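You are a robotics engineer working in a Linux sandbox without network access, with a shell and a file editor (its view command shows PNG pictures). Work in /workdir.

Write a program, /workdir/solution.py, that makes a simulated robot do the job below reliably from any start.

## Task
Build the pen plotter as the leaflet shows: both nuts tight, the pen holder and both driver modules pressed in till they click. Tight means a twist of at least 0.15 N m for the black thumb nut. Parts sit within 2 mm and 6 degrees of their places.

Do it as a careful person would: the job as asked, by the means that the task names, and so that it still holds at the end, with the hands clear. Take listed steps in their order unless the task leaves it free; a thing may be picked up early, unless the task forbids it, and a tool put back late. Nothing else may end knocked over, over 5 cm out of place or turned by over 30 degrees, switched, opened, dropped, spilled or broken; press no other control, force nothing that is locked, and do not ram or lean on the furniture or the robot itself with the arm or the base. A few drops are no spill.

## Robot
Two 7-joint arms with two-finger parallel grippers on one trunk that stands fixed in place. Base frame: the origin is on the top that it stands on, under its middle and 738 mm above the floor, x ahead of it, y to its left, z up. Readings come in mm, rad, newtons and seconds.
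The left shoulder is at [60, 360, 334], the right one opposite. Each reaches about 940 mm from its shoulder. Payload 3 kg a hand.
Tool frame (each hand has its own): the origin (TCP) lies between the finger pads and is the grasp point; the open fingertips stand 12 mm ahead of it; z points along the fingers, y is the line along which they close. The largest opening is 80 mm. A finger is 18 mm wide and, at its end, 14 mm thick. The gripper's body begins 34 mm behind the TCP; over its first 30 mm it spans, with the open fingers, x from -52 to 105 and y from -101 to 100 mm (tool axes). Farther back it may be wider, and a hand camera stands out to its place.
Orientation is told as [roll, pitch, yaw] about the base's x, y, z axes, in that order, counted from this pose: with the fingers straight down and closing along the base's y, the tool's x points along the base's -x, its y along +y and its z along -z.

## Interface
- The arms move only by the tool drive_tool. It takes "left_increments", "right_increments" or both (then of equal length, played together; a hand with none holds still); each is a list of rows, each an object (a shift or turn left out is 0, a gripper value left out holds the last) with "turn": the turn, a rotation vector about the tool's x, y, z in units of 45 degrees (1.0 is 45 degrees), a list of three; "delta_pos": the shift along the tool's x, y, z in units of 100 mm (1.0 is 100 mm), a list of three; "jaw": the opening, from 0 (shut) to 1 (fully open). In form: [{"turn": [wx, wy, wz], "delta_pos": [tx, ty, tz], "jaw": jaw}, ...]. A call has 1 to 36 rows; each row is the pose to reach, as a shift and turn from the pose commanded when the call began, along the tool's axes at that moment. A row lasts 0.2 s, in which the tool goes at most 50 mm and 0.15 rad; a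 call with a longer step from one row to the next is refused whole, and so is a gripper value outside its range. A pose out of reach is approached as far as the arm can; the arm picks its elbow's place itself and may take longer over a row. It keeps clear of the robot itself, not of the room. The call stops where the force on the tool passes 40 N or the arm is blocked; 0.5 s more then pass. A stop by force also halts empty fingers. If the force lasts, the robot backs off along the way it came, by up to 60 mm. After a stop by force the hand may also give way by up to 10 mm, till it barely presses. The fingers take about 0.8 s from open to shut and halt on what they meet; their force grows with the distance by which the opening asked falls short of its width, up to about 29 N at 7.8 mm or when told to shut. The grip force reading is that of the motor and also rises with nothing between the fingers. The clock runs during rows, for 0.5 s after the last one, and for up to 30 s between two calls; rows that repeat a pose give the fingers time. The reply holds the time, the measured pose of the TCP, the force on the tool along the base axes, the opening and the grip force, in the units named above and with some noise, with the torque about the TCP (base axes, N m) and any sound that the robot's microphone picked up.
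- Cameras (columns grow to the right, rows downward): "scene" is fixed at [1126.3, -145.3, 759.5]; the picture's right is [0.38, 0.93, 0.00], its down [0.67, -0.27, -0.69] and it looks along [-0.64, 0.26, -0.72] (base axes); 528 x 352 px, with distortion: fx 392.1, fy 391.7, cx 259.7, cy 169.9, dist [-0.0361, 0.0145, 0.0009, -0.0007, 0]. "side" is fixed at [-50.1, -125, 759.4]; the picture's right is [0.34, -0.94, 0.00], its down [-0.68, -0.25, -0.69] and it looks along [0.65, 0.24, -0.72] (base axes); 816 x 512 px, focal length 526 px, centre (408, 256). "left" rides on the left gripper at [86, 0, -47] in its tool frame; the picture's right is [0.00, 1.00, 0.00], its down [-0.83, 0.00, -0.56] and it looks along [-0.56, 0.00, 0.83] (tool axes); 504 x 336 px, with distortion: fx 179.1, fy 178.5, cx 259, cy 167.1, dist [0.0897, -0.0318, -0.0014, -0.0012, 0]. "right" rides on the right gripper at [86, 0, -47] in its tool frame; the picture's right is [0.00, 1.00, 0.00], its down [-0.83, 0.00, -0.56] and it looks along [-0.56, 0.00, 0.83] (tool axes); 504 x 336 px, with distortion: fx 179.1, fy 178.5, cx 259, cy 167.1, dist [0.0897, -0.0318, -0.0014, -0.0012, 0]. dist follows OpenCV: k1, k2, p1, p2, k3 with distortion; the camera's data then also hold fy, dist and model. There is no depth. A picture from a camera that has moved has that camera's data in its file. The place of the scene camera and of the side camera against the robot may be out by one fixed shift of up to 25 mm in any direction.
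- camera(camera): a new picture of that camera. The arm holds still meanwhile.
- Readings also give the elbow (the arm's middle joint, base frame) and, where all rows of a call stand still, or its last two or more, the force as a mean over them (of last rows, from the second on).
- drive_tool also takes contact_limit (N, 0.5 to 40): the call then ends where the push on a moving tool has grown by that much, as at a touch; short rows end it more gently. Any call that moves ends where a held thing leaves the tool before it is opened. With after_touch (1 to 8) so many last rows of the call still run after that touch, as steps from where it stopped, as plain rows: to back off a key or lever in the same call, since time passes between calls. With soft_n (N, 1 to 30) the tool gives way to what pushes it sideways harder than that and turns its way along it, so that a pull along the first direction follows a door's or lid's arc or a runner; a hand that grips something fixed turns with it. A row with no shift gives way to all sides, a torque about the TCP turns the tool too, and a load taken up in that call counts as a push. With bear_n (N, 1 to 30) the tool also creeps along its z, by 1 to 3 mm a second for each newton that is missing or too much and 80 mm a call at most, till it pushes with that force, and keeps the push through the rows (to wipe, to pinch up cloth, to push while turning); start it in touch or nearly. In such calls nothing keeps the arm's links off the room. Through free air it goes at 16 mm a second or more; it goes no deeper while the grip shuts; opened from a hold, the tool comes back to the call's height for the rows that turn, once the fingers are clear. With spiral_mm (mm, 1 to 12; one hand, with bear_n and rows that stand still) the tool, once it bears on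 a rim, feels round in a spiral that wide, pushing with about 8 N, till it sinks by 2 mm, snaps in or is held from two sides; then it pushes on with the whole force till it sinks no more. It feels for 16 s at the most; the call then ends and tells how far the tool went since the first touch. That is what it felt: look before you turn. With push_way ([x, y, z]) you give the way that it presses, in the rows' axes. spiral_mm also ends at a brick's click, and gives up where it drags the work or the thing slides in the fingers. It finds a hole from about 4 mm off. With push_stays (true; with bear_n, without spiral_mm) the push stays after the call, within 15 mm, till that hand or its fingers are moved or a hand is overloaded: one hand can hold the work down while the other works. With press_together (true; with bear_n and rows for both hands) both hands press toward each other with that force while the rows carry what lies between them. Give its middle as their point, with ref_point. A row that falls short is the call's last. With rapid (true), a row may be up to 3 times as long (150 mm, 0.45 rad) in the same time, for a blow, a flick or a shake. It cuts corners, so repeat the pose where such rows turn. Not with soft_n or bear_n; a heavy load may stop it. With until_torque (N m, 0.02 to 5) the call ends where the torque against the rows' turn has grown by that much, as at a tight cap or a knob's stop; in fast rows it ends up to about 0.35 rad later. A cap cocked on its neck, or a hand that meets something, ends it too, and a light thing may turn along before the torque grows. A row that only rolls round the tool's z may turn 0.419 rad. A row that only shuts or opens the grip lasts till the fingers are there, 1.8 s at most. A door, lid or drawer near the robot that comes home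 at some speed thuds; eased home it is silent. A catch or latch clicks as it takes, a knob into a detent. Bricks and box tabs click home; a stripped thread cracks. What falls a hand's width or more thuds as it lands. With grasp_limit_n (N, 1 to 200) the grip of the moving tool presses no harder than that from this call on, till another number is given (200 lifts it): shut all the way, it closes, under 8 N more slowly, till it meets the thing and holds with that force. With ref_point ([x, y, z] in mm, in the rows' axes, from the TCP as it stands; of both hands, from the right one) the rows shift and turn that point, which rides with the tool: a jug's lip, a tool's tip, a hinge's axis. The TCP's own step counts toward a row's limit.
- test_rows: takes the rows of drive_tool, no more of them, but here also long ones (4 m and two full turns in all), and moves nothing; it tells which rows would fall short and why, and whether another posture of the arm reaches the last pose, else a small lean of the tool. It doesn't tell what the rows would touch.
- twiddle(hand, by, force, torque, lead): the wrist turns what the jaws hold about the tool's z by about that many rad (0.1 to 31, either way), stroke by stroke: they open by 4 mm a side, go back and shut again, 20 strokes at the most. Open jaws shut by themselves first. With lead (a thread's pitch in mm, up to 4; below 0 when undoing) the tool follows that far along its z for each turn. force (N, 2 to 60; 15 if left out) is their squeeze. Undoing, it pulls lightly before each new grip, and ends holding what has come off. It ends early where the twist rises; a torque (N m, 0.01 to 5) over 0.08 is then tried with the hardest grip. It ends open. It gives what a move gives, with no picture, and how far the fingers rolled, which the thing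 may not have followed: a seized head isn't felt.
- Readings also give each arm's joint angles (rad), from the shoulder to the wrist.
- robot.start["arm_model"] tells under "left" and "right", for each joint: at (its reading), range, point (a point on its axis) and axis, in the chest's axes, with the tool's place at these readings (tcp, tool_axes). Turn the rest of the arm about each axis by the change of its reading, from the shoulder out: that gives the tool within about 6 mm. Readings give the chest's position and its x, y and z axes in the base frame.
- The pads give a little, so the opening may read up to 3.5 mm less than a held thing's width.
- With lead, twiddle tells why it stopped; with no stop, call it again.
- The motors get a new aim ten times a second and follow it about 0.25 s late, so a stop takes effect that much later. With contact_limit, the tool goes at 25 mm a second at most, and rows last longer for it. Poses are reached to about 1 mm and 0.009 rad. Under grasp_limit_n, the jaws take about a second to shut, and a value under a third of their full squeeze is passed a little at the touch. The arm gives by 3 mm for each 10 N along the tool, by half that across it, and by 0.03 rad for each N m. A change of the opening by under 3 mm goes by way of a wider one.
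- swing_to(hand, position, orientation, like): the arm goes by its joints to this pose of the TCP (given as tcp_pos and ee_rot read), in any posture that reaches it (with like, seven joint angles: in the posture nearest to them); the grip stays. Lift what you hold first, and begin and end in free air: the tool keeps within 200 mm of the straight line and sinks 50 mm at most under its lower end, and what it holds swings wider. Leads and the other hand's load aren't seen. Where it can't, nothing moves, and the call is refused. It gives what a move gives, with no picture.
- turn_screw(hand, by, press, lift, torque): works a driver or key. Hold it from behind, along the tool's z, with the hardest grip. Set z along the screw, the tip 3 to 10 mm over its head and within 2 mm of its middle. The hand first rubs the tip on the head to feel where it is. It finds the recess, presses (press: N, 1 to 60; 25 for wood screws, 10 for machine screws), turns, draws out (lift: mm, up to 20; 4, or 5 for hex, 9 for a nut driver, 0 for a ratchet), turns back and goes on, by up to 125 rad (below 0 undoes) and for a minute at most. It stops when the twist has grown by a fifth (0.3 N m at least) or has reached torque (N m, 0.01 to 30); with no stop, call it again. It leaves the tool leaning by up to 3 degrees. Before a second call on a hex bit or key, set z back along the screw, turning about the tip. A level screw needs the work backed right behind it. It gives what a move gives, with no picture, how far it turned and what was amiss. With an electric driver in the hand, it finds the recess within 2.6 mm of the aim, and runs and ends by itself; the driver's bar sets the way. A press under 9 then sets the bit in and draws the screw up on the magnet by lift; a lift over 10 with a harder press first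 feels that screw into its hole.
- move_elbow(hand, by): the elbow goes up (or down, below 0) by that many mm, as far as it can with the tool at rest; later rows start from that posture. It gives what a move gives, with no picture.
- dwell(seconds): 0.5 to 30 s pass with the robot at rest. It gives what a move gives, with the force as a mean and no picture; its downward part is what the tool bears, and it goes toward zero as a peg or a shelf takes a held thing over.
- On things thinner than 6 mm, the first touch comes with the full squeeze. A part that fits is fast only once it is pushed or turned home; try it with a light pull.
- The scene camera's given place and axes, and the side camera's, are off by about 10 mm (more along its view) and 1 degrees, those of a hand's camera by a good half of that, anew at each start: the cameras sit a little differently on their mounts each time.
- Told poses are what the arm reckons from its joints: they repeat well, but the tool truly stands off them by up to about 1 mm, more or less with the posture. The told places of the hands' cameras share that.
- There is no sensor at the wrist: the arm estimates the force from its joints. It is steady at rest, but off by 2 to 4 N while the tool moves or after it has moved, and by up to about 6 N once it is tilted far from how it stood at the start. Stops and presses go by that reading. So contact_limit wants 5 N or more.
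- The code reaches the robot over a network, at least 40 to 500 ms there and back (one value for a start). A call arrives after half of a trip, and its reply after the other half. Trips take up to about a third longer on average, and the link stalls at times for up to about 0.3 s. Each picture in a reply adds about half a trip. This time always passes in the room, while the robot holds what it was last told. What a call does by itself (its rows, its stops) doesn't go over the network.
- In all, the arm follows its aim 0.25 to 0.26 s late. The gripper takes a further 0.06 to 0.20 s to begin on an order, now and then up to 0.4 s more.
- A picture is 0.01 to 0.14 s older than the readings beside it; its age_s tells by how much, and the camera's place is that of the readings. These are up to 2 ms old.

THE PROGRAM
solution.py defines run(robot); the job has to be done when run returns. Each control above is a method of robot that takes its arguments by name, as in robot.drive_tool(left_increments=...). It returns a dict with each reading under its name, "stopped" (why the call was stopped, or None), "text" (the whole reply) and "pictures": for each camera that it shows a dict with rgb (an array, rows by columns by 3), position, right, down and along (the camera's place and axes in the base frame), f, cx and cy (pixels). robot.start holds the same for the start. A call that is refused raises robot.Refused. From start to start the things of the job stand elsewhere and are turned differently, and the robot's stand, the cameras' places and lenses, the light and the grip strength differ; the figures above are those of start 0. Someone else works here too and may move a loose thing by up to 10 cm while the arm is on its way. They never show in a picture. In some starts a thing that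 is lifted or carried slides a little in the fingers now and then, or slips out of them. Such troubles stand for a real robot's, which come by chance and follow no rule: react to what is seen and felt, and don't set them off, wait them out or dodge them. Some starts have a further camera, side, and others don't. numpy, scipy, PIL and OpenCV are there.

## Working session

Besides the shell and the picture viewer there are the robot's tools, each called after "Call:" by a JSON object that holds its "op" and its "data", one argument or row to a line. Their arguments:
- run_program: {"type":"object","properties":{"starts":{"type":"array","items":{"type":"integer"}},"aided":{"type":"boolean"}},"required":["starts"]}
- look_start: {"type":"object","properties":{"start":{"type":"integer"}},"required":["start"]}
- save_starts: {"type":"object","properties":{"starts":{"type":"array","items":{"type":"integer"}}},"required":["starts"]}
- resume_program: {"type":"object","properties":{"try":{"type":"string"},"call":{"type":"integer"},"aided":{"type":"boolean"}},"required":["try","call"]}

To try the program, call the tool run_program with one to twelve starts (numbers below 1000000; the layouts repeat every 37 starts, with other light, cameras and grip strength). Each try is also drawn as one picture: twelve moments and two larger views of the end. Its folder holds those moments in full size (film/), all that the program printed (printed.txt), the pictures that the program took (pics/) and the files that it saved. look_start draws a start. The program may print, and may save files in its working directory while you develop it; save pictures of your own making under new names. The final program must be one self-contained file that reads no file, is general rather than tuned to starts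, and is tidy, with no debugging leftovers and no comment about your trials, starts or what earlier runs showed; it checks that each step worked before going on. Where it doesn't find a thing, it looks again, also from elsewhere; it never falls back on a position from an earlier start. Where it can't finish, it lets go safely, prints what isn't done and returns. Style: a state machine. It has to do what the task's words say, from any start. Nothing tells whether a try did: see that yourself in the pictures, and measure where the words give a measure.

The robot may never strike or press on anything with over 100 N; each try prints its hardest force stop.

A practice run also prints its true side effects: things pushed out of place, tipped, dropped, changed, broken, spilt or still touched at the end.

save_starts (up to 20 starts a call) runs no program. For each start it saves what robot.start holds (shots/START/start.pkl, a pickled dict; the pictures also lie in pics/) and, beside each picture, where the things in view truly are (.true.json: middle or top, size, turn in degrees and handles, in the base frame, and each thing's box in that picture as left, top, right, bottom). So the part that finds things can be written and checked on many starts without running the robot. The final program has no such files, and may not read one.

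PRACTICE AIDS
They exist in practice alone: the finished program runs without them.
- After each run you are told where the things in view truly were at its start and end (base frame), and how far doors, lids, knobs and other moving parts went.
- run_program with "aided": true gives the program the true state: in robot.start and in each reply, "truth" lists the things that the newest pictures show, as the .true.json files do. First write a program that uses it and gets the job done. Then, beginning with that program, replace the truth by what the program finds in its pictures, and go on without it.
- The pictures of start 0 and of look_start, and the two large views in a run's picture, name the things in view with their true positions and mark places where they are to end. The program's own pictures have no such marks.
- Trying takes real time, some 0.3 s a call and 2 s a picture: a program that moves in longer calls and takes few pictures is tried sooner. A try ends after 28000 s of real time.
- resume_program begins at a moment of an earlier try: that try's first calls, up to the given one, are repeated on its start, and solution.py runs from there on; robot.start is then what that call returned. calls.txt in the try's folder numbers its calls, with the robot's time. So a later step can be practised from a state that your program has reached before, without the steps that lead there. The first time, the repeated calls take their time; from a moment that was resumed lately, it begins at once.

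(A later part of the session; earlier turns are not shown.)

Call:
{"op": "run_program", "data": {
  "starts": [4,6,7,12],
  "aided": true
}}

```text
start 4: the program ran to its end; ended at 1956 s after 667 calls; force stops 0; side effects: none; picture: runs/024_start4/film.png
truly, at the start (base frame, mm): plotter base middle [529.0, 115.0, 51.0], turned 1.0 degrees; bed sled middle [358.0, 158.0, 16.0], turned -12.0 degrees; paper bed middle [368.0, -35.0, 7.0], turned 18.0 degrees; plotter gantry middle [588.0, -52.0, 12.0], turned -5.0 degrees; sled motor middle [265.0, 55.0, 11.0], turned -5.0 degrees; spacer tube middle [225.0, 126.0, 34.0], turned -21.0 degrees; sled motor middle [206.0, 42.0, 11.0], turned 23.0 degrees; spacer tube middle [349.0, 257.0, 34.0], turned -10.0 degrees; controller board middle [716.0, 29.0, 10.0], turned -9.0 degrees; plotter pen middle [783.0, 192.0, 56.0], turned -7.0 degrees; black thumb nut middle [858.0, 149.0, 10.0], turned 0.0 degrees; black thumb nut middle [844.0, 55.0, 10.0], turned -3.0 degrees; driver module middle [720.0, 107.0, 22.0], turned -7.0 degrees; driver module middle [768.0, 101.0, 22.0], turned -7.0 degrees; pen holder middle [732.0, 201.0, 20.0], turned -7.0 degrees; pen plotter leaflet middle [619.0, 423.0, 135.0], turned 15.0 degrees
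truly, at the end (base frame, mm): plotter base middle [530.0, 115.0, 51.0], turned 1.0 degrees; bed sled middle [530.0, 114.0, 32.0], turned 1.0 degrees; paper bed middle [545.0, 97.0, 42.0], turned -1.0 degrees; plotter gantry middle [530.0, 145.0, 92.0], turned 1.0 degrees; sled motor middle [544.0, 138.0, 35.0], turned 1.0 degrees; spacer tube middle [618.0, 146.0, 50.0], turned -6.0 degrees; sled motor middle [551.0, 150.0, 101.0], turned -89.0 degrees; spacer tube middle [442.0, 143.0, 50.0], turned 35.0 degrees; controller board middle [597.0, 64.0, 26.0], turned 0.0 degrees; plotter pen middle [565.0, 38.0, 29.0], turned -83.0 degrees; black thumb nut middle [441.0, 143.0, 105.0], turned 166.0 degrees; black thumb nut middle [617.0, 146.0, 105.0], turned 148.0 degrees; driver module middle [584.0, 70.0, 38.0], turned 1.0 degrees; driver module middle [612.0, 70.0, 38.0], turned -179.0 degrees; pen holder middle [525.0, 115.0, 104.0], turned 1.0 degrees; pen plotter leaflet middle [619.0, 423.0, 135.0], turned 15.0 degrees
carry: the controller has left the fingers
carry: the module has left the fingers
carry: the gantry has left the fingers
carry: the pen has left the fingers
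dev stop

start 6: the program ran to its end; ended at 656 s after 206 calls; force stops 0; side effects: none; picture: runs/024_start6/film.png
truly, at the start (base frame, mm): plotter base middle [520.0, 152.0, 51.0], turned 8.0 degrees; bed sled middle [334.0, 167.0, 16.0], turned 6.0 degrees; paper bed middle [357.0, 4.0, 7.0], turned 4.0 degrees; plotter gantry middle [545.0, -18.0, 12.0], turned 13.0 degrees; sled motor middle [298.0, -19.0, 11.0], turned 2.0 degrees; spacer tube middle [267.0, 129.0, 34.0], turned -35.0 degrees; sled motor middle [205.0, 62.0, 11.0], turned -21.0 degrees; spacer tube middle [246.0, 181.0, 34.0], turned 6.0 degrees; controller board middle [719.0, -17.0, 10.0], turned 18.0 degrees; plotter pen middle [783.0, 190.0, 56.0], turned 4.0 degrees; black thumb nut middle [787.0, -35.0, 10.0], turned -29.0 degrees; black thumb nut middle [838.0, -37.0, 10.0], turned 5.0 degrees; driver module middle [738.0, 94.0, 22.0], turned 4.0 degrees; driver module middle [786.0, 98.0, 22.0], turned 4.0 degrees; pen holder middle [731.0, 188.0, 20.0], turned 4.0 degrees; pen plotter leaflet middle [413.0, 433.0, 135.0], turned 8.0 degrees
truly, at the end (base frame, mm): plotter base middle [520.0, 152.0, 51.0], turned 8.0 degrees; bed sled middle [520.0, 152.0, 32.0], turned 8.0 degrees; paper bed middle [517.0, 133.0, 45.0], turned 8.0 degrees; plotter gantry middle [545.0, -18.0, 12.0], turned 12.0 degrees; sled motor middle [530.0, 177.0, 35.0], turned 8.0 degrees; spacer tube middle [267.0, 129.0, 34.0], turned -35.0 degrees; sled motor middle [205.0, 62.0, 11.0], turned -21.0 degrees; spacer tube middle [246.0, 181.0, 34.0], turned 6.0 degrees; controller board middle [603.0, 36.0, 10.0], turned 4.0 degrees; plotter pen middle [783.0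, 190.0, 56.0], turned 4.0 degrees; black thumb nut middle [787.0, -35.0, 10.0], turned -29.0 degrees; black thumb nut middle [838.0, -37.0, 10.0], turned 5.0 degrees; driver module middle [738.0, 94.0, 22.0], turned 4.0 degrees; driver module middle [786.0, 98.0, 22.0], turned 4.0 degrees; pen holder middle [731.0, 188.0, 20.0], turned 4.0 degrees; plotter parts rack middle [757.0, 158.0, 22.0], turned 4.0 degrees
carry: the controller has left the fingers
cannot get on with the controller
not done: controller, right module, left module, left spacer, right spacer, gantry, left nut, right nut, gantry motor, pen holder, pen

start 7: the program ran to its end; ended at 1209 s after 525 calls; force stops 0; side effects: none; picture: runs/024_start7/film.png
truly, at the start (base frame, mm): plotter base middle [549.0, 170.0, 51.0], turned 11.0 degrees; bed sled middle [335.0, 191.0, 16.0], turned 17.0 degrees; paper bed middle [356.0, -32.0, 7.0], turned -26.0 degrees; plotter gantry middle [535.0, 16.0, 12.0], turned -8.0 degrees; sled motor middle [269.0, -4.0, 11.0], turned 7.0 degrees; spacer tube middle [244.0, 132.0, 34.0], turned 11.0 degrees; sled motor middle [189.0, 129.0, 11.0], turned -4.0 degrees; spacer tube middle [250.0, 212.0, 34.0], turned -13.0 degrees; controller board middle [703.0, 10.0, 10.0], turned 39.0 degrees; plotter pen middle [797.0, 238.0, 56.0], turned 5.0 degrees; black thumb nut middle [769.0, -14.0, 10.0], turned -4.0 degrees; black thumb nut middle [830.0, 81.0, 10.0], turned 30.0 degrees; driver module middle [753.0, 142.0, 22.0], turned 5.0 degrees; driver module middle [801.0, 146.0, 22.0], turned 5.0 degrees; pen holder middle [745.0, 235.0, 20.0], turned 5.0 degrees; pen plotter leaflet middle [476.0, 421.0, 135.0], turned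 -8.0 degrees
truly, at the end (base frame, mm): plotter base middle [549.0, 170.0, 51.0], turned 11.0 degrees; bed sled middle [549.0, 170.0, 32.0], turned 11.0 degrees; paper bed middle [546.0, 152.0, 45.0], turned 11.0 degrees; plotter gantry middle [543.0, 199.0, 92.0], turned 11.0 degrees; sled motor middle [558.0, 195.0, 35.0], turned 11.0 degrees; spacer tube middle [457.0, 183.0, 50.0], turned 27.0 degrees; sled motor middle [321.0, 225.0, 11.0], turned 2.0 degrees; spacer tube middle [630.0, 216.0, 50.0], turned 2.0 degrees; controller board middle [623.0, 131.0, 26.0], turned 11.0 degrees; plotter pen middle [797.0, 238.0, 56.0], turned 5.0 degrees; black thumb nut middle [457.0, 183.0, 105.0], turned 11.0 degrees; black thumb nut middle [629.0, 216.0, 105.0], turned 30.0 degrees; driver module middle [636.0, 140.0, 37.0], turned 11.0 degrees; driver module middle [609.0, 134.0, 37.0], turned -169.0 degrees; pen holder middle [745.0, 235.0, 20.0], turned 5.0 degrees; pen plotter leaflet middle [476.0, 421.0, 135.0], turned -8.0 degrees
carry: the motor has left the fingers
carry: the bed has left the fingers
carry: the module has left the fingers
carry: the module has left the fingers
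carry: the motor has left the fingers
cannot get on with the gantry motor
not done: gantry motor, pen holder, pen

start 12: the program ran to its end; ended at 2055 s after 570 calls; force stops 0; side effects: none; picture: runs/024_start12/film.png
truly, at the start (base frame, mm): plotter base middle [525.0, 185.0, 51.0], turned 6.0 degrees; bed sled middle [331.0, 198.0, 16.0], turned -7.0 degrees; paper bed middle [342.0, 6.0, 7.0], turned 23.0 degrees; plotter gantry middle [500.0, 10.0, 12.0], turned -2.0 degrees; sled motor middle [273.0, 24.0, 11.0], turned -2.0 degrees; spacer tube middle [225.0, 128.0, 34.0], turned -2.0 degrees; sled motor middle [214.0, 46.0, 11.0], turned -22.0 degrees; spacer tube middle [220.0, 218.0, 34.0], turned -31.0 degrees; controller board middle [679.0, 39.0, 10.0], turned 7.0 degrees; plotter pen middle [782.0, 219.0, 56.0], turned 13.0 degrees; black thumb nut middle [750.0, 54.0, 10.0], turned 17.0 degrees; black thumb nut middle [867.0, 76.0, 10.0], turned -24.0 degrees; driver module middle [752.0, 118.0, 22.0], turned 13.0 degrees; driver module middle [798.0, 129.0, 22.0], turned 13.0 degrees; pen holder middle [731.0, 210.0, 20.0], turned 13.0 degrees; pen plotter leaflet middle [576.0, 444.0, 135.0], turned -9.0 degrees
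truly, at the end (base frame, mm): plotter base middle [525.0, 185.0, 51.0], turned 6.0 degrees; bed sled middle [525.0, 185.0, 32.0], turned 5.0 degrees; paper bed middle [524.0, 148.0, 50.0], turned -6.0 degrees; plotter gantry middle [511.0, 115.0, 38.0], turned -4.0 degrees; sled motor middle [537.0, 209.0, 35.0], turned 6.0 degrees; spacer tube middle [435.0, 206.0, 50.0], turned 13.0 degrees; sled motor middle [214.0, 46.0, 11.0], turned -22.0 degrees; spacer tube middle [610.0, 223.0, 50.0], turned -16.0 degrees; controller board middle [596.0, 140.0, 26.0], turned 6.0 degrees; plotter pen middle [782.0, 220.0, 56.0], turned 13.0 degrees; black thumb nut middle [750.0, 54.0, 10.0], turned 17.0 degrees; black thumb nut middle [867.0, 76.0, 10.0], turned -24.0 degrees; driver module middle [582.0, 144.0, 37.0], turned 5.0 degrees; driver module middle [610.0, 147.0, 38.0], turned 6.0 degrees; pen holder middle [730.0, 210.0, 20.0], turned 13.0 degrees; plotter parts rack middle [761.0, 184.0, 22.0], turned 13.0 degrees
carry: the controller has left the fingers
carry: the module has left the fingers
approach: the left hand finds no clear way
carry: the gantry has left the fingers
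dev stop
```

```bash
cd /workdir; ls runs | tail -8; cat dev/ev.sh; cat dev/lg.sh; wc -l src/*.py
```

```text
021_start2
021_start3
022_start3
023_start3
024_start12
024_start4
024_start6
024_start7
#!/bin/bash
# ev.sh RUN : events of a run
f=$(ls -d /workdir/runs/$1* | head -1)/log.txt
awk '{ if ($1 ~ /^#[0-9]+/) n=$1; if ($0 ~ /^== (search|set_down|let_go|recover|inspect|give_up)|TROUBLE|INJECT|^plan|hunted|gone|SLID|^stock|^calib|real time|Error|spiral|pushed/) print n, $0 }' $f | sed -e 's/  */ /g; s/\[ /[/g; s/ \]/]/g; s/ w \([0-9]*\) \[[^]]*\] turns [-0-9]* [-0-9]*/ w\1/; s/ lean 0 -> 0//; s/ r-\?0\b//g; s/plan \([0-9]*\) left/plan \1/; s/\.\([] ]\)/\1/g' | cut -c1-170
#!/bin/bash
# lg.sh RUN [from-call] [to-call] : compact log
f=$(ls -d /workdir/runs/$1* | head -1)/log.txt
awk -v a=${2:-0} -v b=${3:-99999} '{ if ($1 ~ /^#[0-9]+/) n=substr($1,2)+0; if (n>=a && n<=b) print }' $f | grep -v "camera left\|camera right" | sed -e 's/ hardest press of base[^N]*N//; s/ stops so far: [0-9]*//; s/stopped in row \([0-9]*\) ([a-z]* hand): the force on the tool changed.*/TOUCH \1/; s/  */ /g; s/\[ /[/g; s/ \]/]/g; s/contact_limit/cl/; s/push_way=\[[^]]*\]//'
    94 src/a_geometry.py
   174 src/b_shape.py
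   224 src/c_parts.py
   205 src/d_fit.py
   203 src/e_arm.py
   136 src/f_find.py
   183 src/f_hunt.py
   303 src/g_bench.py
   135 src/h_grips.py
   142 src/i_ways.py
   249 src/j_plan.py
   491 src/k_job.py
  2539 total
```

```bash
cd /workdir; cat src/k_job.py
```

```text
# ----------------------------------------------------------------------------
# The job, as a state machine: each state is a method that gives the next one
# ----------------------------------------------------------------------------

PARKED = {'left': hand_pose(560, 360, 450), 'right': hand_pose(450, -480, 330)}
SURVEY = [(650, 110, 270, 0, 0), (720, 170, 260, -90, 10), (520, 200, 260, -90, 10), (330, 190, 260, -90, 10),
          (420, 110, 260, -170, 10), (330, 100, 260, -5, 10), (520, 90, 280, 85, 15)]
CALIBRATION = [(380, 0, 240, 0, 10), (480, -40, 240, 90, 15), (560, 20, 220, 170, 10)]
FAR, NEAR = 220, 85
LOW_FLOOR, HIGH_FLOOR = 40, 115
SEATED = 2.0
NUT_TRAVEL = 6.3
MOST_TRIES, MOST_SEARCHES, MOST_TROUBLES = 24, 3, 80


def around(point, reach):
    return point[0] - reach, point[0] + reach, point[1] - reach, point[1] + reach


class Job:
    def __init__(self, robot):
        self.robot = robot
        self.left, self.right = Arm(robot, 'left'), Arm(robot, 'right')
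        self.left.neighbour = self.right.skeleton(PARKED['right'])
        self.right.neighbour = self.left.skeleton(PARKED['left'])
        self.bench = Bench(robot)
        self.arm = self.left
        self.due = self.plan = self.origin = self.hold = self.hold_seen = None
        self.tries, self.setbacks = Counter(), []
        self.troubles = self.fumbles = 0
        self.inspected = self.ending = False
        self.state = self.survey

    def run(self):
        while self.state and self.troubles < MOST_TROUBLES:
            log('==', self.state.__name__, self.plan and self.plan.step.name)
            checkpoint(self, self.state)
            try:
                self.state = self.state()
            except (Trouble, self.robot.Refused) as trouble:
                print(f'{self.state.__name__}: {trouble}')
                log('TROUBLE', trouble)
                self.troubles += 1
                self.state = self.recover
        undone = [step.name for step in STEPS if not self.bench.mounted(step.name)]
        print(f'not done: {", ".join(undone)}' if undone else 'the plotter is built')

    # Moving and looking

    def travel(self, goal, floor, step=40, opening=None):
        arm = self.arm
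        arm.lift_elbow()
        load = apply(self.hold, arm.load.kind.cloud) if arm.load else None
        poses = arm.lines([arm.aim] + way(arm, goal, self.bench.cloud(arm.load), floor, load), step)
        poses = thinned(poses, step)
        while poses:
            count = arm.steady(poses)
            arm.move(*poses[:count], step=step + 5, opening=opening)
            poses = poses[count:]
            if poses:
                arm.lift_elbow()
        log('  elbow %.0f' % arm.elbow_side(arm.kinematics(arm.joints)[1])[0], arm.joints)

    def use(self, arm):
        """Parks the other arm, and measures this one's camera if that is yet to be done."""
        if arm is not self.arm:
            self.travel(PARKED[self.arm.side], 280)
            self.arm = arm
        if not arm.calibrated:
            views = self.look_from([camera_at(*place) for place in CALIBRATION], 170)
            quality = self.bench.adjust(views, self.bench.known(), (12, 9, 7, 5, 3, 2, 1.5), 0.3, arm.mount)
            log('calibrated', quality, to_twist(arm.mount.T))
            if quality < SURE:
                raise Trouble(f'the {arm.side} camera does not show what was expected')
            arm.calibrated = True

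    def look_from(self, tools, floor=HIGH_FLOOR):
        views = []
        for tool in tools:
            self.travel(tool, floor, opening=FULL_OPEN)
            views.append(self.bench.view(self.arm))
        return views

    def look_round(self, point, distance):
        """Views of a point from several sides; none if neither hand gets there."""
        for arm in (self.left, self.right):
            if len(lookouts(arm, self.bench, point, distance)) > 1:
                self.use(arm)
                return self.look_from(lookouts(arm, self.bench, point, distance))
        return []

    def look_over(self):
        return self.look_from([camera_at(*place) for place in SURVEY], 170)

    # Finding

    def survey(self):
        left, self.bench = self.left, Bench(self.robot)
        self.right.move(PARKED['right'], step=45)
        left.move(raised(left.aim, 380 - left.aim[2, 3]), hand_pose(600, 150, 380), step=45)
        quality = self.bench.take_stock(self.look_over(), left)
        log('stock', quality, to_twist(left.mount.T), [t.kind.name for t in self.bench.things if t.lost])
        if quality < SURE:
            raise Trouble('the pictures of the bench do not agree')
        left.calibrated = True
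        return self.choose

    def wanted(self):
        """The lost thing to search for next: each one once, and again those that the work can't do without."""
        lost = [thing for thing in self.bench.things if thing.lost]
        needed = [BASE] + [self.due.kind] if self.due else [BASE]
        for thing in self.bench.known(*self.bench.plotter()[1:]):
            needed = [kind for kind in needed if kind is not thing.kind]
        lost = [thing for thing in lost if thing.searches < (MOST_SEARCHES if thing.kind in needed else 1)]
        return min(lost, key=lambda thing: (thing.searches, thing.kind is not BASE), default=None)

    def search(self):
        """Looks for a lost thing round the place where it was, and then all over the bench."""
        thing = self.wanted()
        thing.searches += 1
        ruled_out = []
        if thing.T is not None:
            place = np.r_[thing.middle[:2], 20]
            self.spot(thing, self.look_round(place, FAR + 30 * (thing.searches - 1)), around(place, 200), ruled_out)
        if thing.lost:
            self.use(self.left)
            self.spot(thing, self.look_over(), BENCH, ruled_out)
        thing.upset = True
        return self.choose

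    def spot(self, thing, views, area, ruled_out):
        """Finds a thing in views from afar; one that may lie any way up is then looked at from near by."""
        bench = self.bench
        if not views:
            return
        if thing is bench.base and len(bench.plotter()) > 1:
            bench.find_plotter(views, area)
        bench.review(views)
        bench.notice(views, [other for other in bench.known(*bench.plotter()) if other.kind is not LEAFLET])
        bench.find(views, [other for other in bench.things if other.lost and not (other.upset and other.kind.pinches)
                           and (other is not bench.base or len(bench.plotter()) == 1)], area)
        was = thing.T
        for _ in range(2 if thing.lost and thing.kind.pinches else 0):
            thing.T, _ = bench.hunt(views, thing, area, ruled_out)
            ruled_out.append(thing.middle)
            try:
                self.examine(thing)
            finally:
                thing.T = was if thing.lost else thing.T
            if not thing.lost:
                return

    def examine(self, part):
        """Looks from near by at the place where a lost part seems to lie, and takes it as found if it does."""
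        bench, views = self.bench, self.look_round(part.middle, NEAR)
        if not views:
            return
        if norm(part.middle - bench.base.middle) < 200:
            bench.review(views)
        T, quality = bench.hunt(views, part, around(part.middle, 30 + part.kind.size / 3), guesses=[part.T])
        log('  hunted', part.kind.name, '%.2f' % quality, apply(T, part.kind.middle), 'lean %.0f yaw %.0f' % (lean_of(T), yaw_of(T)))
        keep_picture(views[-1], [s for s in bench.sights(views[-1:], part, [T]) if not s.match(1.5)])
        if quality > SURE:
            bench.put(part, T)

    # Planning

    def choose(self):
        bench, self.plan, self.origin = self.bench, None, None
        self.due = step = next((step for step in STEPS if not bench.mounted(step.name)), None)
        if self.ending:
            return self.finish
        if self.wanted():
            return self.search
        if step is None:
            return self.finish if self.inspected else self.inspect
        self.tries[step.name] += 1
        if bench.base.lost or self.tries[step.name] > MOST_TRIES:
            return self.give_up
        for part in bench.known(*bench.plotter()):
            if part.kind is step.kind and bench.is_seated(step, part.T) and (part.fastened or not step.fastening):
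                part.step = step
                return self.choose
        self.plan = plan = next_move(bench, self.left, self.right, step, self.setbacks)
        if plan is None and self.setbacks:
            self.setbacks = []
            return self.choose
        if plan is None:
            return self.give_up
        log('plan %.0f' % plan.cost, plan.arm.side, plan.part.kind.name, plan.step.name, 'w %.0f' % plan.grip.width, plan.grip.tool[:3, 3], 'turns %.0f %.0f' % (plan.source_turn, plan.target_turn), 'from', attitude(self.grasp_pose()), 'to', attitude(bench.seat(plan.step) @ pose(yaw=plan.target_turn) @ plan.grip.tool), 'lean %.0f -> %.0f' % (lean_of(plan.part.T), lean_of(bench.seat(plan.step))))
        return self.approach

    # Picking up

    def grasp_pose(self):
        return self.plan.part.T @ pose(yaw=self.plan.source_turn) @ self.plan.grip.tool

    def approach(self):
        """Comes down toward the part, and measures it again from two heights."""
        self.use(self.plan.arm)
        arm, bench, part, grip = self.arm, self.bench, self.plan.part, self.plan.grip
        tool = self.grasp_pose()
        away = grip.away(tool)
        self.travel(shifted(tool, away * np.clip(124 - tool[2, 3], 50, HOVER)), HIGH_FLOOR, 35, FULL_OPEN)
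        points = apply(part.T, part.kind.cloud) - tool[:3, 3]
        close = 22 + max(5, (points @ away)[norm(np.cross(points, away), axis=1) < 65].max())
        roomy = hand_clearance(shifted(tool, away * close), hand_shape(FULL_OPEN), bench.cloud(part)) > 8
        if not roomy:
            arm.set_opening(grip.opening)
        for opening in (FULL_OPEN if roomy else grip.opening, grip.opening):
            bench.check(bench.view(arm), part)
            if part.lost or self.wanted():
                return self.choose
            arm.move(shifted(self.grasp_pose(), away * close), step=20, opening=opening)
        return self.drag if self.plan.step.name == 'drag' else self.grasp

    def drag(self):
        """Bears lightly on a part that the fingers can't get round, and draws it toward a place where they can."""
        arm, plan, start = self.arm, self.plan, self.grasp_pose()
        self.origin = plan.part.T
        self.setbacks.append(plan)
        if not arm.feel(raised(start, 4), 4) and arm.feel(raised(start, -8), 1.5):
            pressed = raised(arm.tool, -2)
            slide = (plan.step.seat - plan.part.T)[:3, 3]
            arm.drive([pressed] + arm.line(pressed, shifted(pressed, slide), 4), contact_limit=15)
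            arm.move(raised(arm.tool, 4))
        self.bench.lose(plan.part, self.origin, plan.step.seat)
        plan.part.T = plan.step.seat
        return self.back_off

    def grasp(self):
        arm, bench, plan = self.arm, self.bench, self.plan
        part, goal = plan.part, self.grasp_pose()
        self.origin, self.hold = part.T, None
        if arm.feel(goal, 4) and apart(arm.tool, goal)[0] > 2:
            raise Trouble('the fingers met something on their way')
        arm.set_opening(0)
        if not -4 < arm.gap - plan.grip.width < 2.5:
            raise Trouble(f'the fingers closed to {arm.gap:.0f} mm')
        centred = shifted(goal, goal[:3, 1] * ((arm.tool - goal)[:3, 3] @ goal[:3, 1]))
        self.hold = inv(arm.tool) @ centred @ inv(plan.grip.tool)
        arm.load, arm.load_gap, part.fastened, self.fumbles = part, arm.gap, False, 0
        self.see_hold(bench.view(arm))
        if plan.step.parent and bench.has_entered(plan.step, part.T):
            turns = part.kind.turns(bench.seat(plan.step))
            plan.target_turn = min(turns, key=lambda turn: apart(self.seated_tool(turn), arm.tool)[1])
            return self.insert
        return self.lift

    def see_hold(self, view):
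        """Notes how the part looks in the fingers, to tell a slide by later."""
        seen = Unknown(np.eye(4), spread((1.5, 0.5, 2), (0.5, 4, 1)))
        sights = self.bench.sights([view], self.plan.part, view.hand + [seen, self.hold])
        fit(sights, [seen])
        log('  gripped %.2f' % agreement(sights), to_twist(seen.T) * [1, 1, 1, 57, 57, 57])
        keep_picture(view, sights)
        self.hold_seen = seen.T @ self.hold

    def lift(self):
        """Frees the part, straight up unless something overhangs it."""
        arm, part = self.arm, self.plan.part
        points = apply(arm.tool, np.vstack([hand_shape(arm.gap).cloud(8), apply(self.hold, part.kind.cloud)]))
        overhung = not self.plan.grip.plumb and Relief(self.bench.cloud(part), 0).rise(points) > 30
        way_out = -arm.tool[:3, 2] * 70 if overhung else Z * (8 + RACK_DEPTH.get(part.kind, 4))
        if arm.feel(shifted(arm.aim, way_out), 5, 15):
            arm.load = self.hold = None
            raise Trouble(f'the {part.kind.name} does not come free')
        return self.carry

    # Putting in place

    def seated_tool(self, turn=None):
        turn = self.plan.target_turn if turn is None else turn
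        return self.bench.seat(self.plan.step) @ pose(yaw=turn) @ inv(self.hold)

    def height_left(self):
        return (self.arm.tool @ self.hold)[2, 3] - self.bench.seat(self.plan.step)[2, 3]

    def carry(self):
        floor = HIGH_FLOOR if self.bench.base.lost else LOW_FLOOR
        self.travel(raised(self.seated_tool(), self.plan.step.stroke + MARGIN), floor, 25)
        return self.align

    def follow_slide(self, view):
        """Fits the held part to a view; what has changed since it was gripped is a slide in the fingers."""
        part, plumb = self.plan.part, self.plan.grip.plumb
        now, at_first = (np.degrees(np.arctan2(*-tool[2, ::2])) for tool in (self.arm.tool, self.origin @ inv(self.hold)))
        pads = pose(z=8, pitch=now)

        def tried(start, shift, tilt, doubt, reaches=(4, 2.5, 1.5)):
            slide = Unknown(start, spread((min(shift, 0.3) if plumb else shift, 0, shift), (0, tilt, 0)))
            sights = self.bench.sights([view], part, view.hand + [pads, slide, inv(pads) @ self.hold_seen])
            for sight in sights:
                sight.least_slant = 0.2 if part.kind in (PEN, SPACER) else 0
            return fit(sights, [slide], reaches) - 0.005 * norm(slide.T[:3, 3]) - doubt, slide.T

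        ways = [pose(pitch=turn)[:3, 2] for turn in np.linspace(0, wrap(at_first - now), 1 if plumb else 4)]
        fits = [tried(pose(*depth * way), 2, 0, 0.05) for way in ways for depth in range(0, 16, 3)]
        fits += [tried(max(fits, key=lambda f: f[0])[1], 2, 4, 0.22), tried(np.eye(4), 0, 0, 0, (1.5,))]
        quality, slide = max(fits, key=lambda f: f[0])
        log('  load %.2f %.2f' % (quality, fits[-1][0]), to_twist(slide) * [1, 1, 1, 57, 57, 57], 'middle', apply(self.arm.tool @ pads @ slide @ inv(pads) @ self.hold, part.kind.middle))
        if quality > GONE + 0.05 and sum(apart(slide, np.eye(4))) > 1:
            log('  SLID')
            self.hold, self.hold_seen = (pads @ slide @ inv(pads) @ hold for hold in (self.hold, self.hold_seen))

    def view_past_load(self):
        view = self.bench.view(self.arm)
        self.follow_slide(view)
        view.blockers.append((self.plan.part.kind.shape, view.hand + [self.hold_seen]))
        return view

    def align(self):
        """Measures part and plotter from just above the seat, and brings the part down to its mouth."""
        arm, bench, step = self.arm, self.bench, self.plan.step
        for above in (4, 2) if step.parent else (4,):
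            view = self.view_past_load()
            if step.parent and bench.measure_plotter([view]) < SURE:
                bench.lose(bench.base)
                return self.set_down
            if step.parent and not self.parent_stays(view):
                bench.lose(bench.mounted(step.parent))
                return self.set_down
            if step.fastening == 'screw' and lean_of(self.hold @ DOWN) > 3:
                return self.set_down
            arm.feel(raised(self.seated_tool(), step.stroke + above), 4, 8)
        return self.insert

    def parent_stays(self, view):
        """Whether the part that is to bear the held one shows no sign of being out of its place."""
        parent = self.bench.mounted(self.plan.step.parent)
        quality, shown, _ = self.bench.try_at([view], parent, parent.T, (2, 1.5), 0.5, 0.5)
        log('  parent %.2f %.2f' % (quality, shown))
        return quality > ASTRAY or shown < 0.2

    def insert(self):
        arm, step = self.arm, self.plan.step
        arm.heard, rim = '', step.stroke - 2.5
        arm.feel(raised(self.seated_tool(), max(-3, min(step.stroke - 9, self.height_left() - 3))), 1.2, 8)
        log('  left %.1f' % self.height_left(), (arm.tool - self.seated_tool())[:2, 3])
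        if not step.parent:
            return self.release
        if step.kind is PEN and not self.parent_stays(self.view_past_load()):
            raise Trouble('the pen bears on its holder')
        if self.height_left() > rim:
            arm.push(10, 1.5)
            log('  pushed %.1f' % self.height_left(), (arm.tool - self.seated_tool())[:2, 3])
        if self.height_left() > rim and step.fastening != 'screw':
            arm.push(10, 1, spiral_mm=3)
            log('  spiral %.1f' % self.height_left(), (arm.tool - self.seated_tool())[:2, 3])
        if step.fastening:
            return self.click if step.fastening == 'click' else self.screw
        for _ in range(3):
            if self.height_left() > SEATED:
                arm.feel(raised(arm.tool, -self.height_left() - 2), 3, 10)
                log('  on %.1f' % self.height_left(), (arm.tool - self.seated_tool())[:2, 3])
            if self.height_left() > SEATED:
                arm.push(10, 1.5)
        if self.height_left() > SEATED:
            raise Trouble(f'the {step.name} does not go in')
        return self.release

    def click(self):
        arm = self.arm
        arm.push(25, 2)
        log('  clicked %.1f' % self.height_left(), arm.heard)
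        if 'snap' not in arm.heard:
            arm.push(30, 2)
        if 'snap' not in arm.heard and self.height_left() > 1:
            raise Trouble(f'the {self.plan.step.name} does not click in')
        self.plan.part.fastened = True
        return self.release

    def screw(self):
        """Runs the nut down two turns at a time, and in between sets the hand back on the stud's axis."""
        arm, bench, part, step = self.arm, self.bench, self.plan.part, self.plan.step
        arm.load, self.hold = None, inv(self.plan.grip.tool)
        for _ in range(8):
            stop = arm.read(self.robot.twiddle(hand=arm.side, by=13, lead=1.0, torque=0.25))['stopped'] or ''
            view, part.T = bench.view(arm), raised(bench.seat(step), NUT_TRAVEL / 2)
            bench.measure_plotter([view])
            quality, shown, part.T = bench.try_at([view], part, raised(bench.seat(step), 3), (6, 4, 2, 1.5), 0.5, 0, 4)
            log('  twiddle %.1f' % self.height_left(), (arm.tool - self.seated_tool())[:2, 3], '%.2f %.2f' % (quality, shown), np.array(bench.off_seat(step, part.T)))
            if quality < GONE and shown > 0.3:
                raise Trouble(f'the {step.name} is not on its stud')
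            if 'torque asked' in stop or 'too hard' in stop:
                part.fastened = True
                return self.release
            arm.move(hand_pose(*raised(self.seated_tool(), NUT_TRAVEL)[:3, 3], heading_of(arm.aim)), step=5)
        raise Trouble(f'the {step.name} does not get tight')

    def withdraw(self):
        """Opens the fingers and backs away."""
        arm, grip = self.arm, self.plan.grip
        arm.load = None
        arm.set_opening(max(arm.gap, grip.opening))
        arm.move(shifted(arm.aim, grip.away(arm.aim) * (30 if grip.plumb else 70)), step=10)

    def release(self):
        bench, part, step = self.bench, self.plan.part, self.plan.step
        as_planned = step.name != 'landing' and abs(self.height_left()) < 4
        part.T = bench.seat(step) if step.parent or as_planned else self.arm.tool @ self.hold
        if step.parent:
            part.step, self.inspected = step, False
        elif not as_planned:
            bench.lose(part, part.kind.toppled(bench.seat(step)))
            self.setbacks.append(self.plan)
        self.withdraw()
        if step.parent:
            view = bench.view(self.arm)
            bench.measure_plotter([view])
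            bench.confirm([view], part)
        return self.choose

    # Recovering

    def recover(self):
        """After a trouble: tries again with what the hand holds, or else frees the hand and plans anew."""
        arm, plan = self.arm, self.plan
        self.tries[self.due.name if self.due else 'look'] += 1
        self.ending |= self.tries['look'] > MOST_TRIES
        if not self.left.calibrated:
            return self.survey if self.tries['look'] < MOST_SEARCHES else None
        if arm.holds():
            self.fumbles += 1
            return (self.carry, self.set_down, self.set_down, self.let_go)[min(self.fumbles, 4) - 1]
        if plan and not arm.load:
            self.setbacks.append(plan)
        if plan and self.origin is not None and not plan.part.step:
            seats = [raised(self.bench.seat(plan.step), height) for height in (0, 4)] if plan.step.parent else []
            self.bench.lose(plan.part, self.origin, *seats)
            if arm.load:
                plan.part.T = shifted(arm.tool @ self.hold, -Z * (arm.tool @ self.hold)[2, 3])
        return self.back_off

    def back_off(self):
        try:
            if self.plan and self.origin is not None:
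                self.withdraw()
        finally:
            self.arm.load = self.plan = self.origin = None
        return self.choose

    def set_down(self):
        """Takes the held part to the mat, to begin with it afresh."""
        arm, plan = self.arm, self.plan
        if plan.step.parent:
            self.setbacks.append(plan)
        grip = Grip(inv(self.hold), plan.grip.width)
        self.plan = Mover(self.bench, plan.part, []).landing(arm, grip, arm.aim) or plan
        return self.let_go if self.plan is plan else self.carry

    def let_go(self):
        """Lowers the held part onto whatever is under it, and leaves it there."""
        arm, part = self.arm, self.plan.part
        if self.fumbles < 5:
            arm.feel(raised(arm.aim, -apply(arm.aim @ self.hold, part.kind.corners)[:, 2].min()), 5, 8)
        part.T = arm.tool @ self.hold
        self.bench.lose(part, part.T)
        return self.back_off

    # Ending

    def inspect(self):
        """Looks at the whole plotter once more; what is amiss is then searched for and done again."""
        bench = self.bench
        views = self.look_round(apply(bench.base.T, 50 * Z), 150)
        if views and bench.review(views) < SURE:
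            bench.lose(bench.base)
        else:
            for part in bench.plotter()[1:]:
                if part.step and not part.fastened:
                    bench.confirm(views, part)
        self.inspected = True
        return self.choose

    def give_up(self):
        print(f'cannot get on with the {self.due.name}')
        self.ending = True
        return self.finish

    def finish(self):
        self.ending = True
        self.use(self.left)
        self.travel(hand_pose(*HUB, 300), 200)
        return None


def run(robot):
    Job(robot).run()
```

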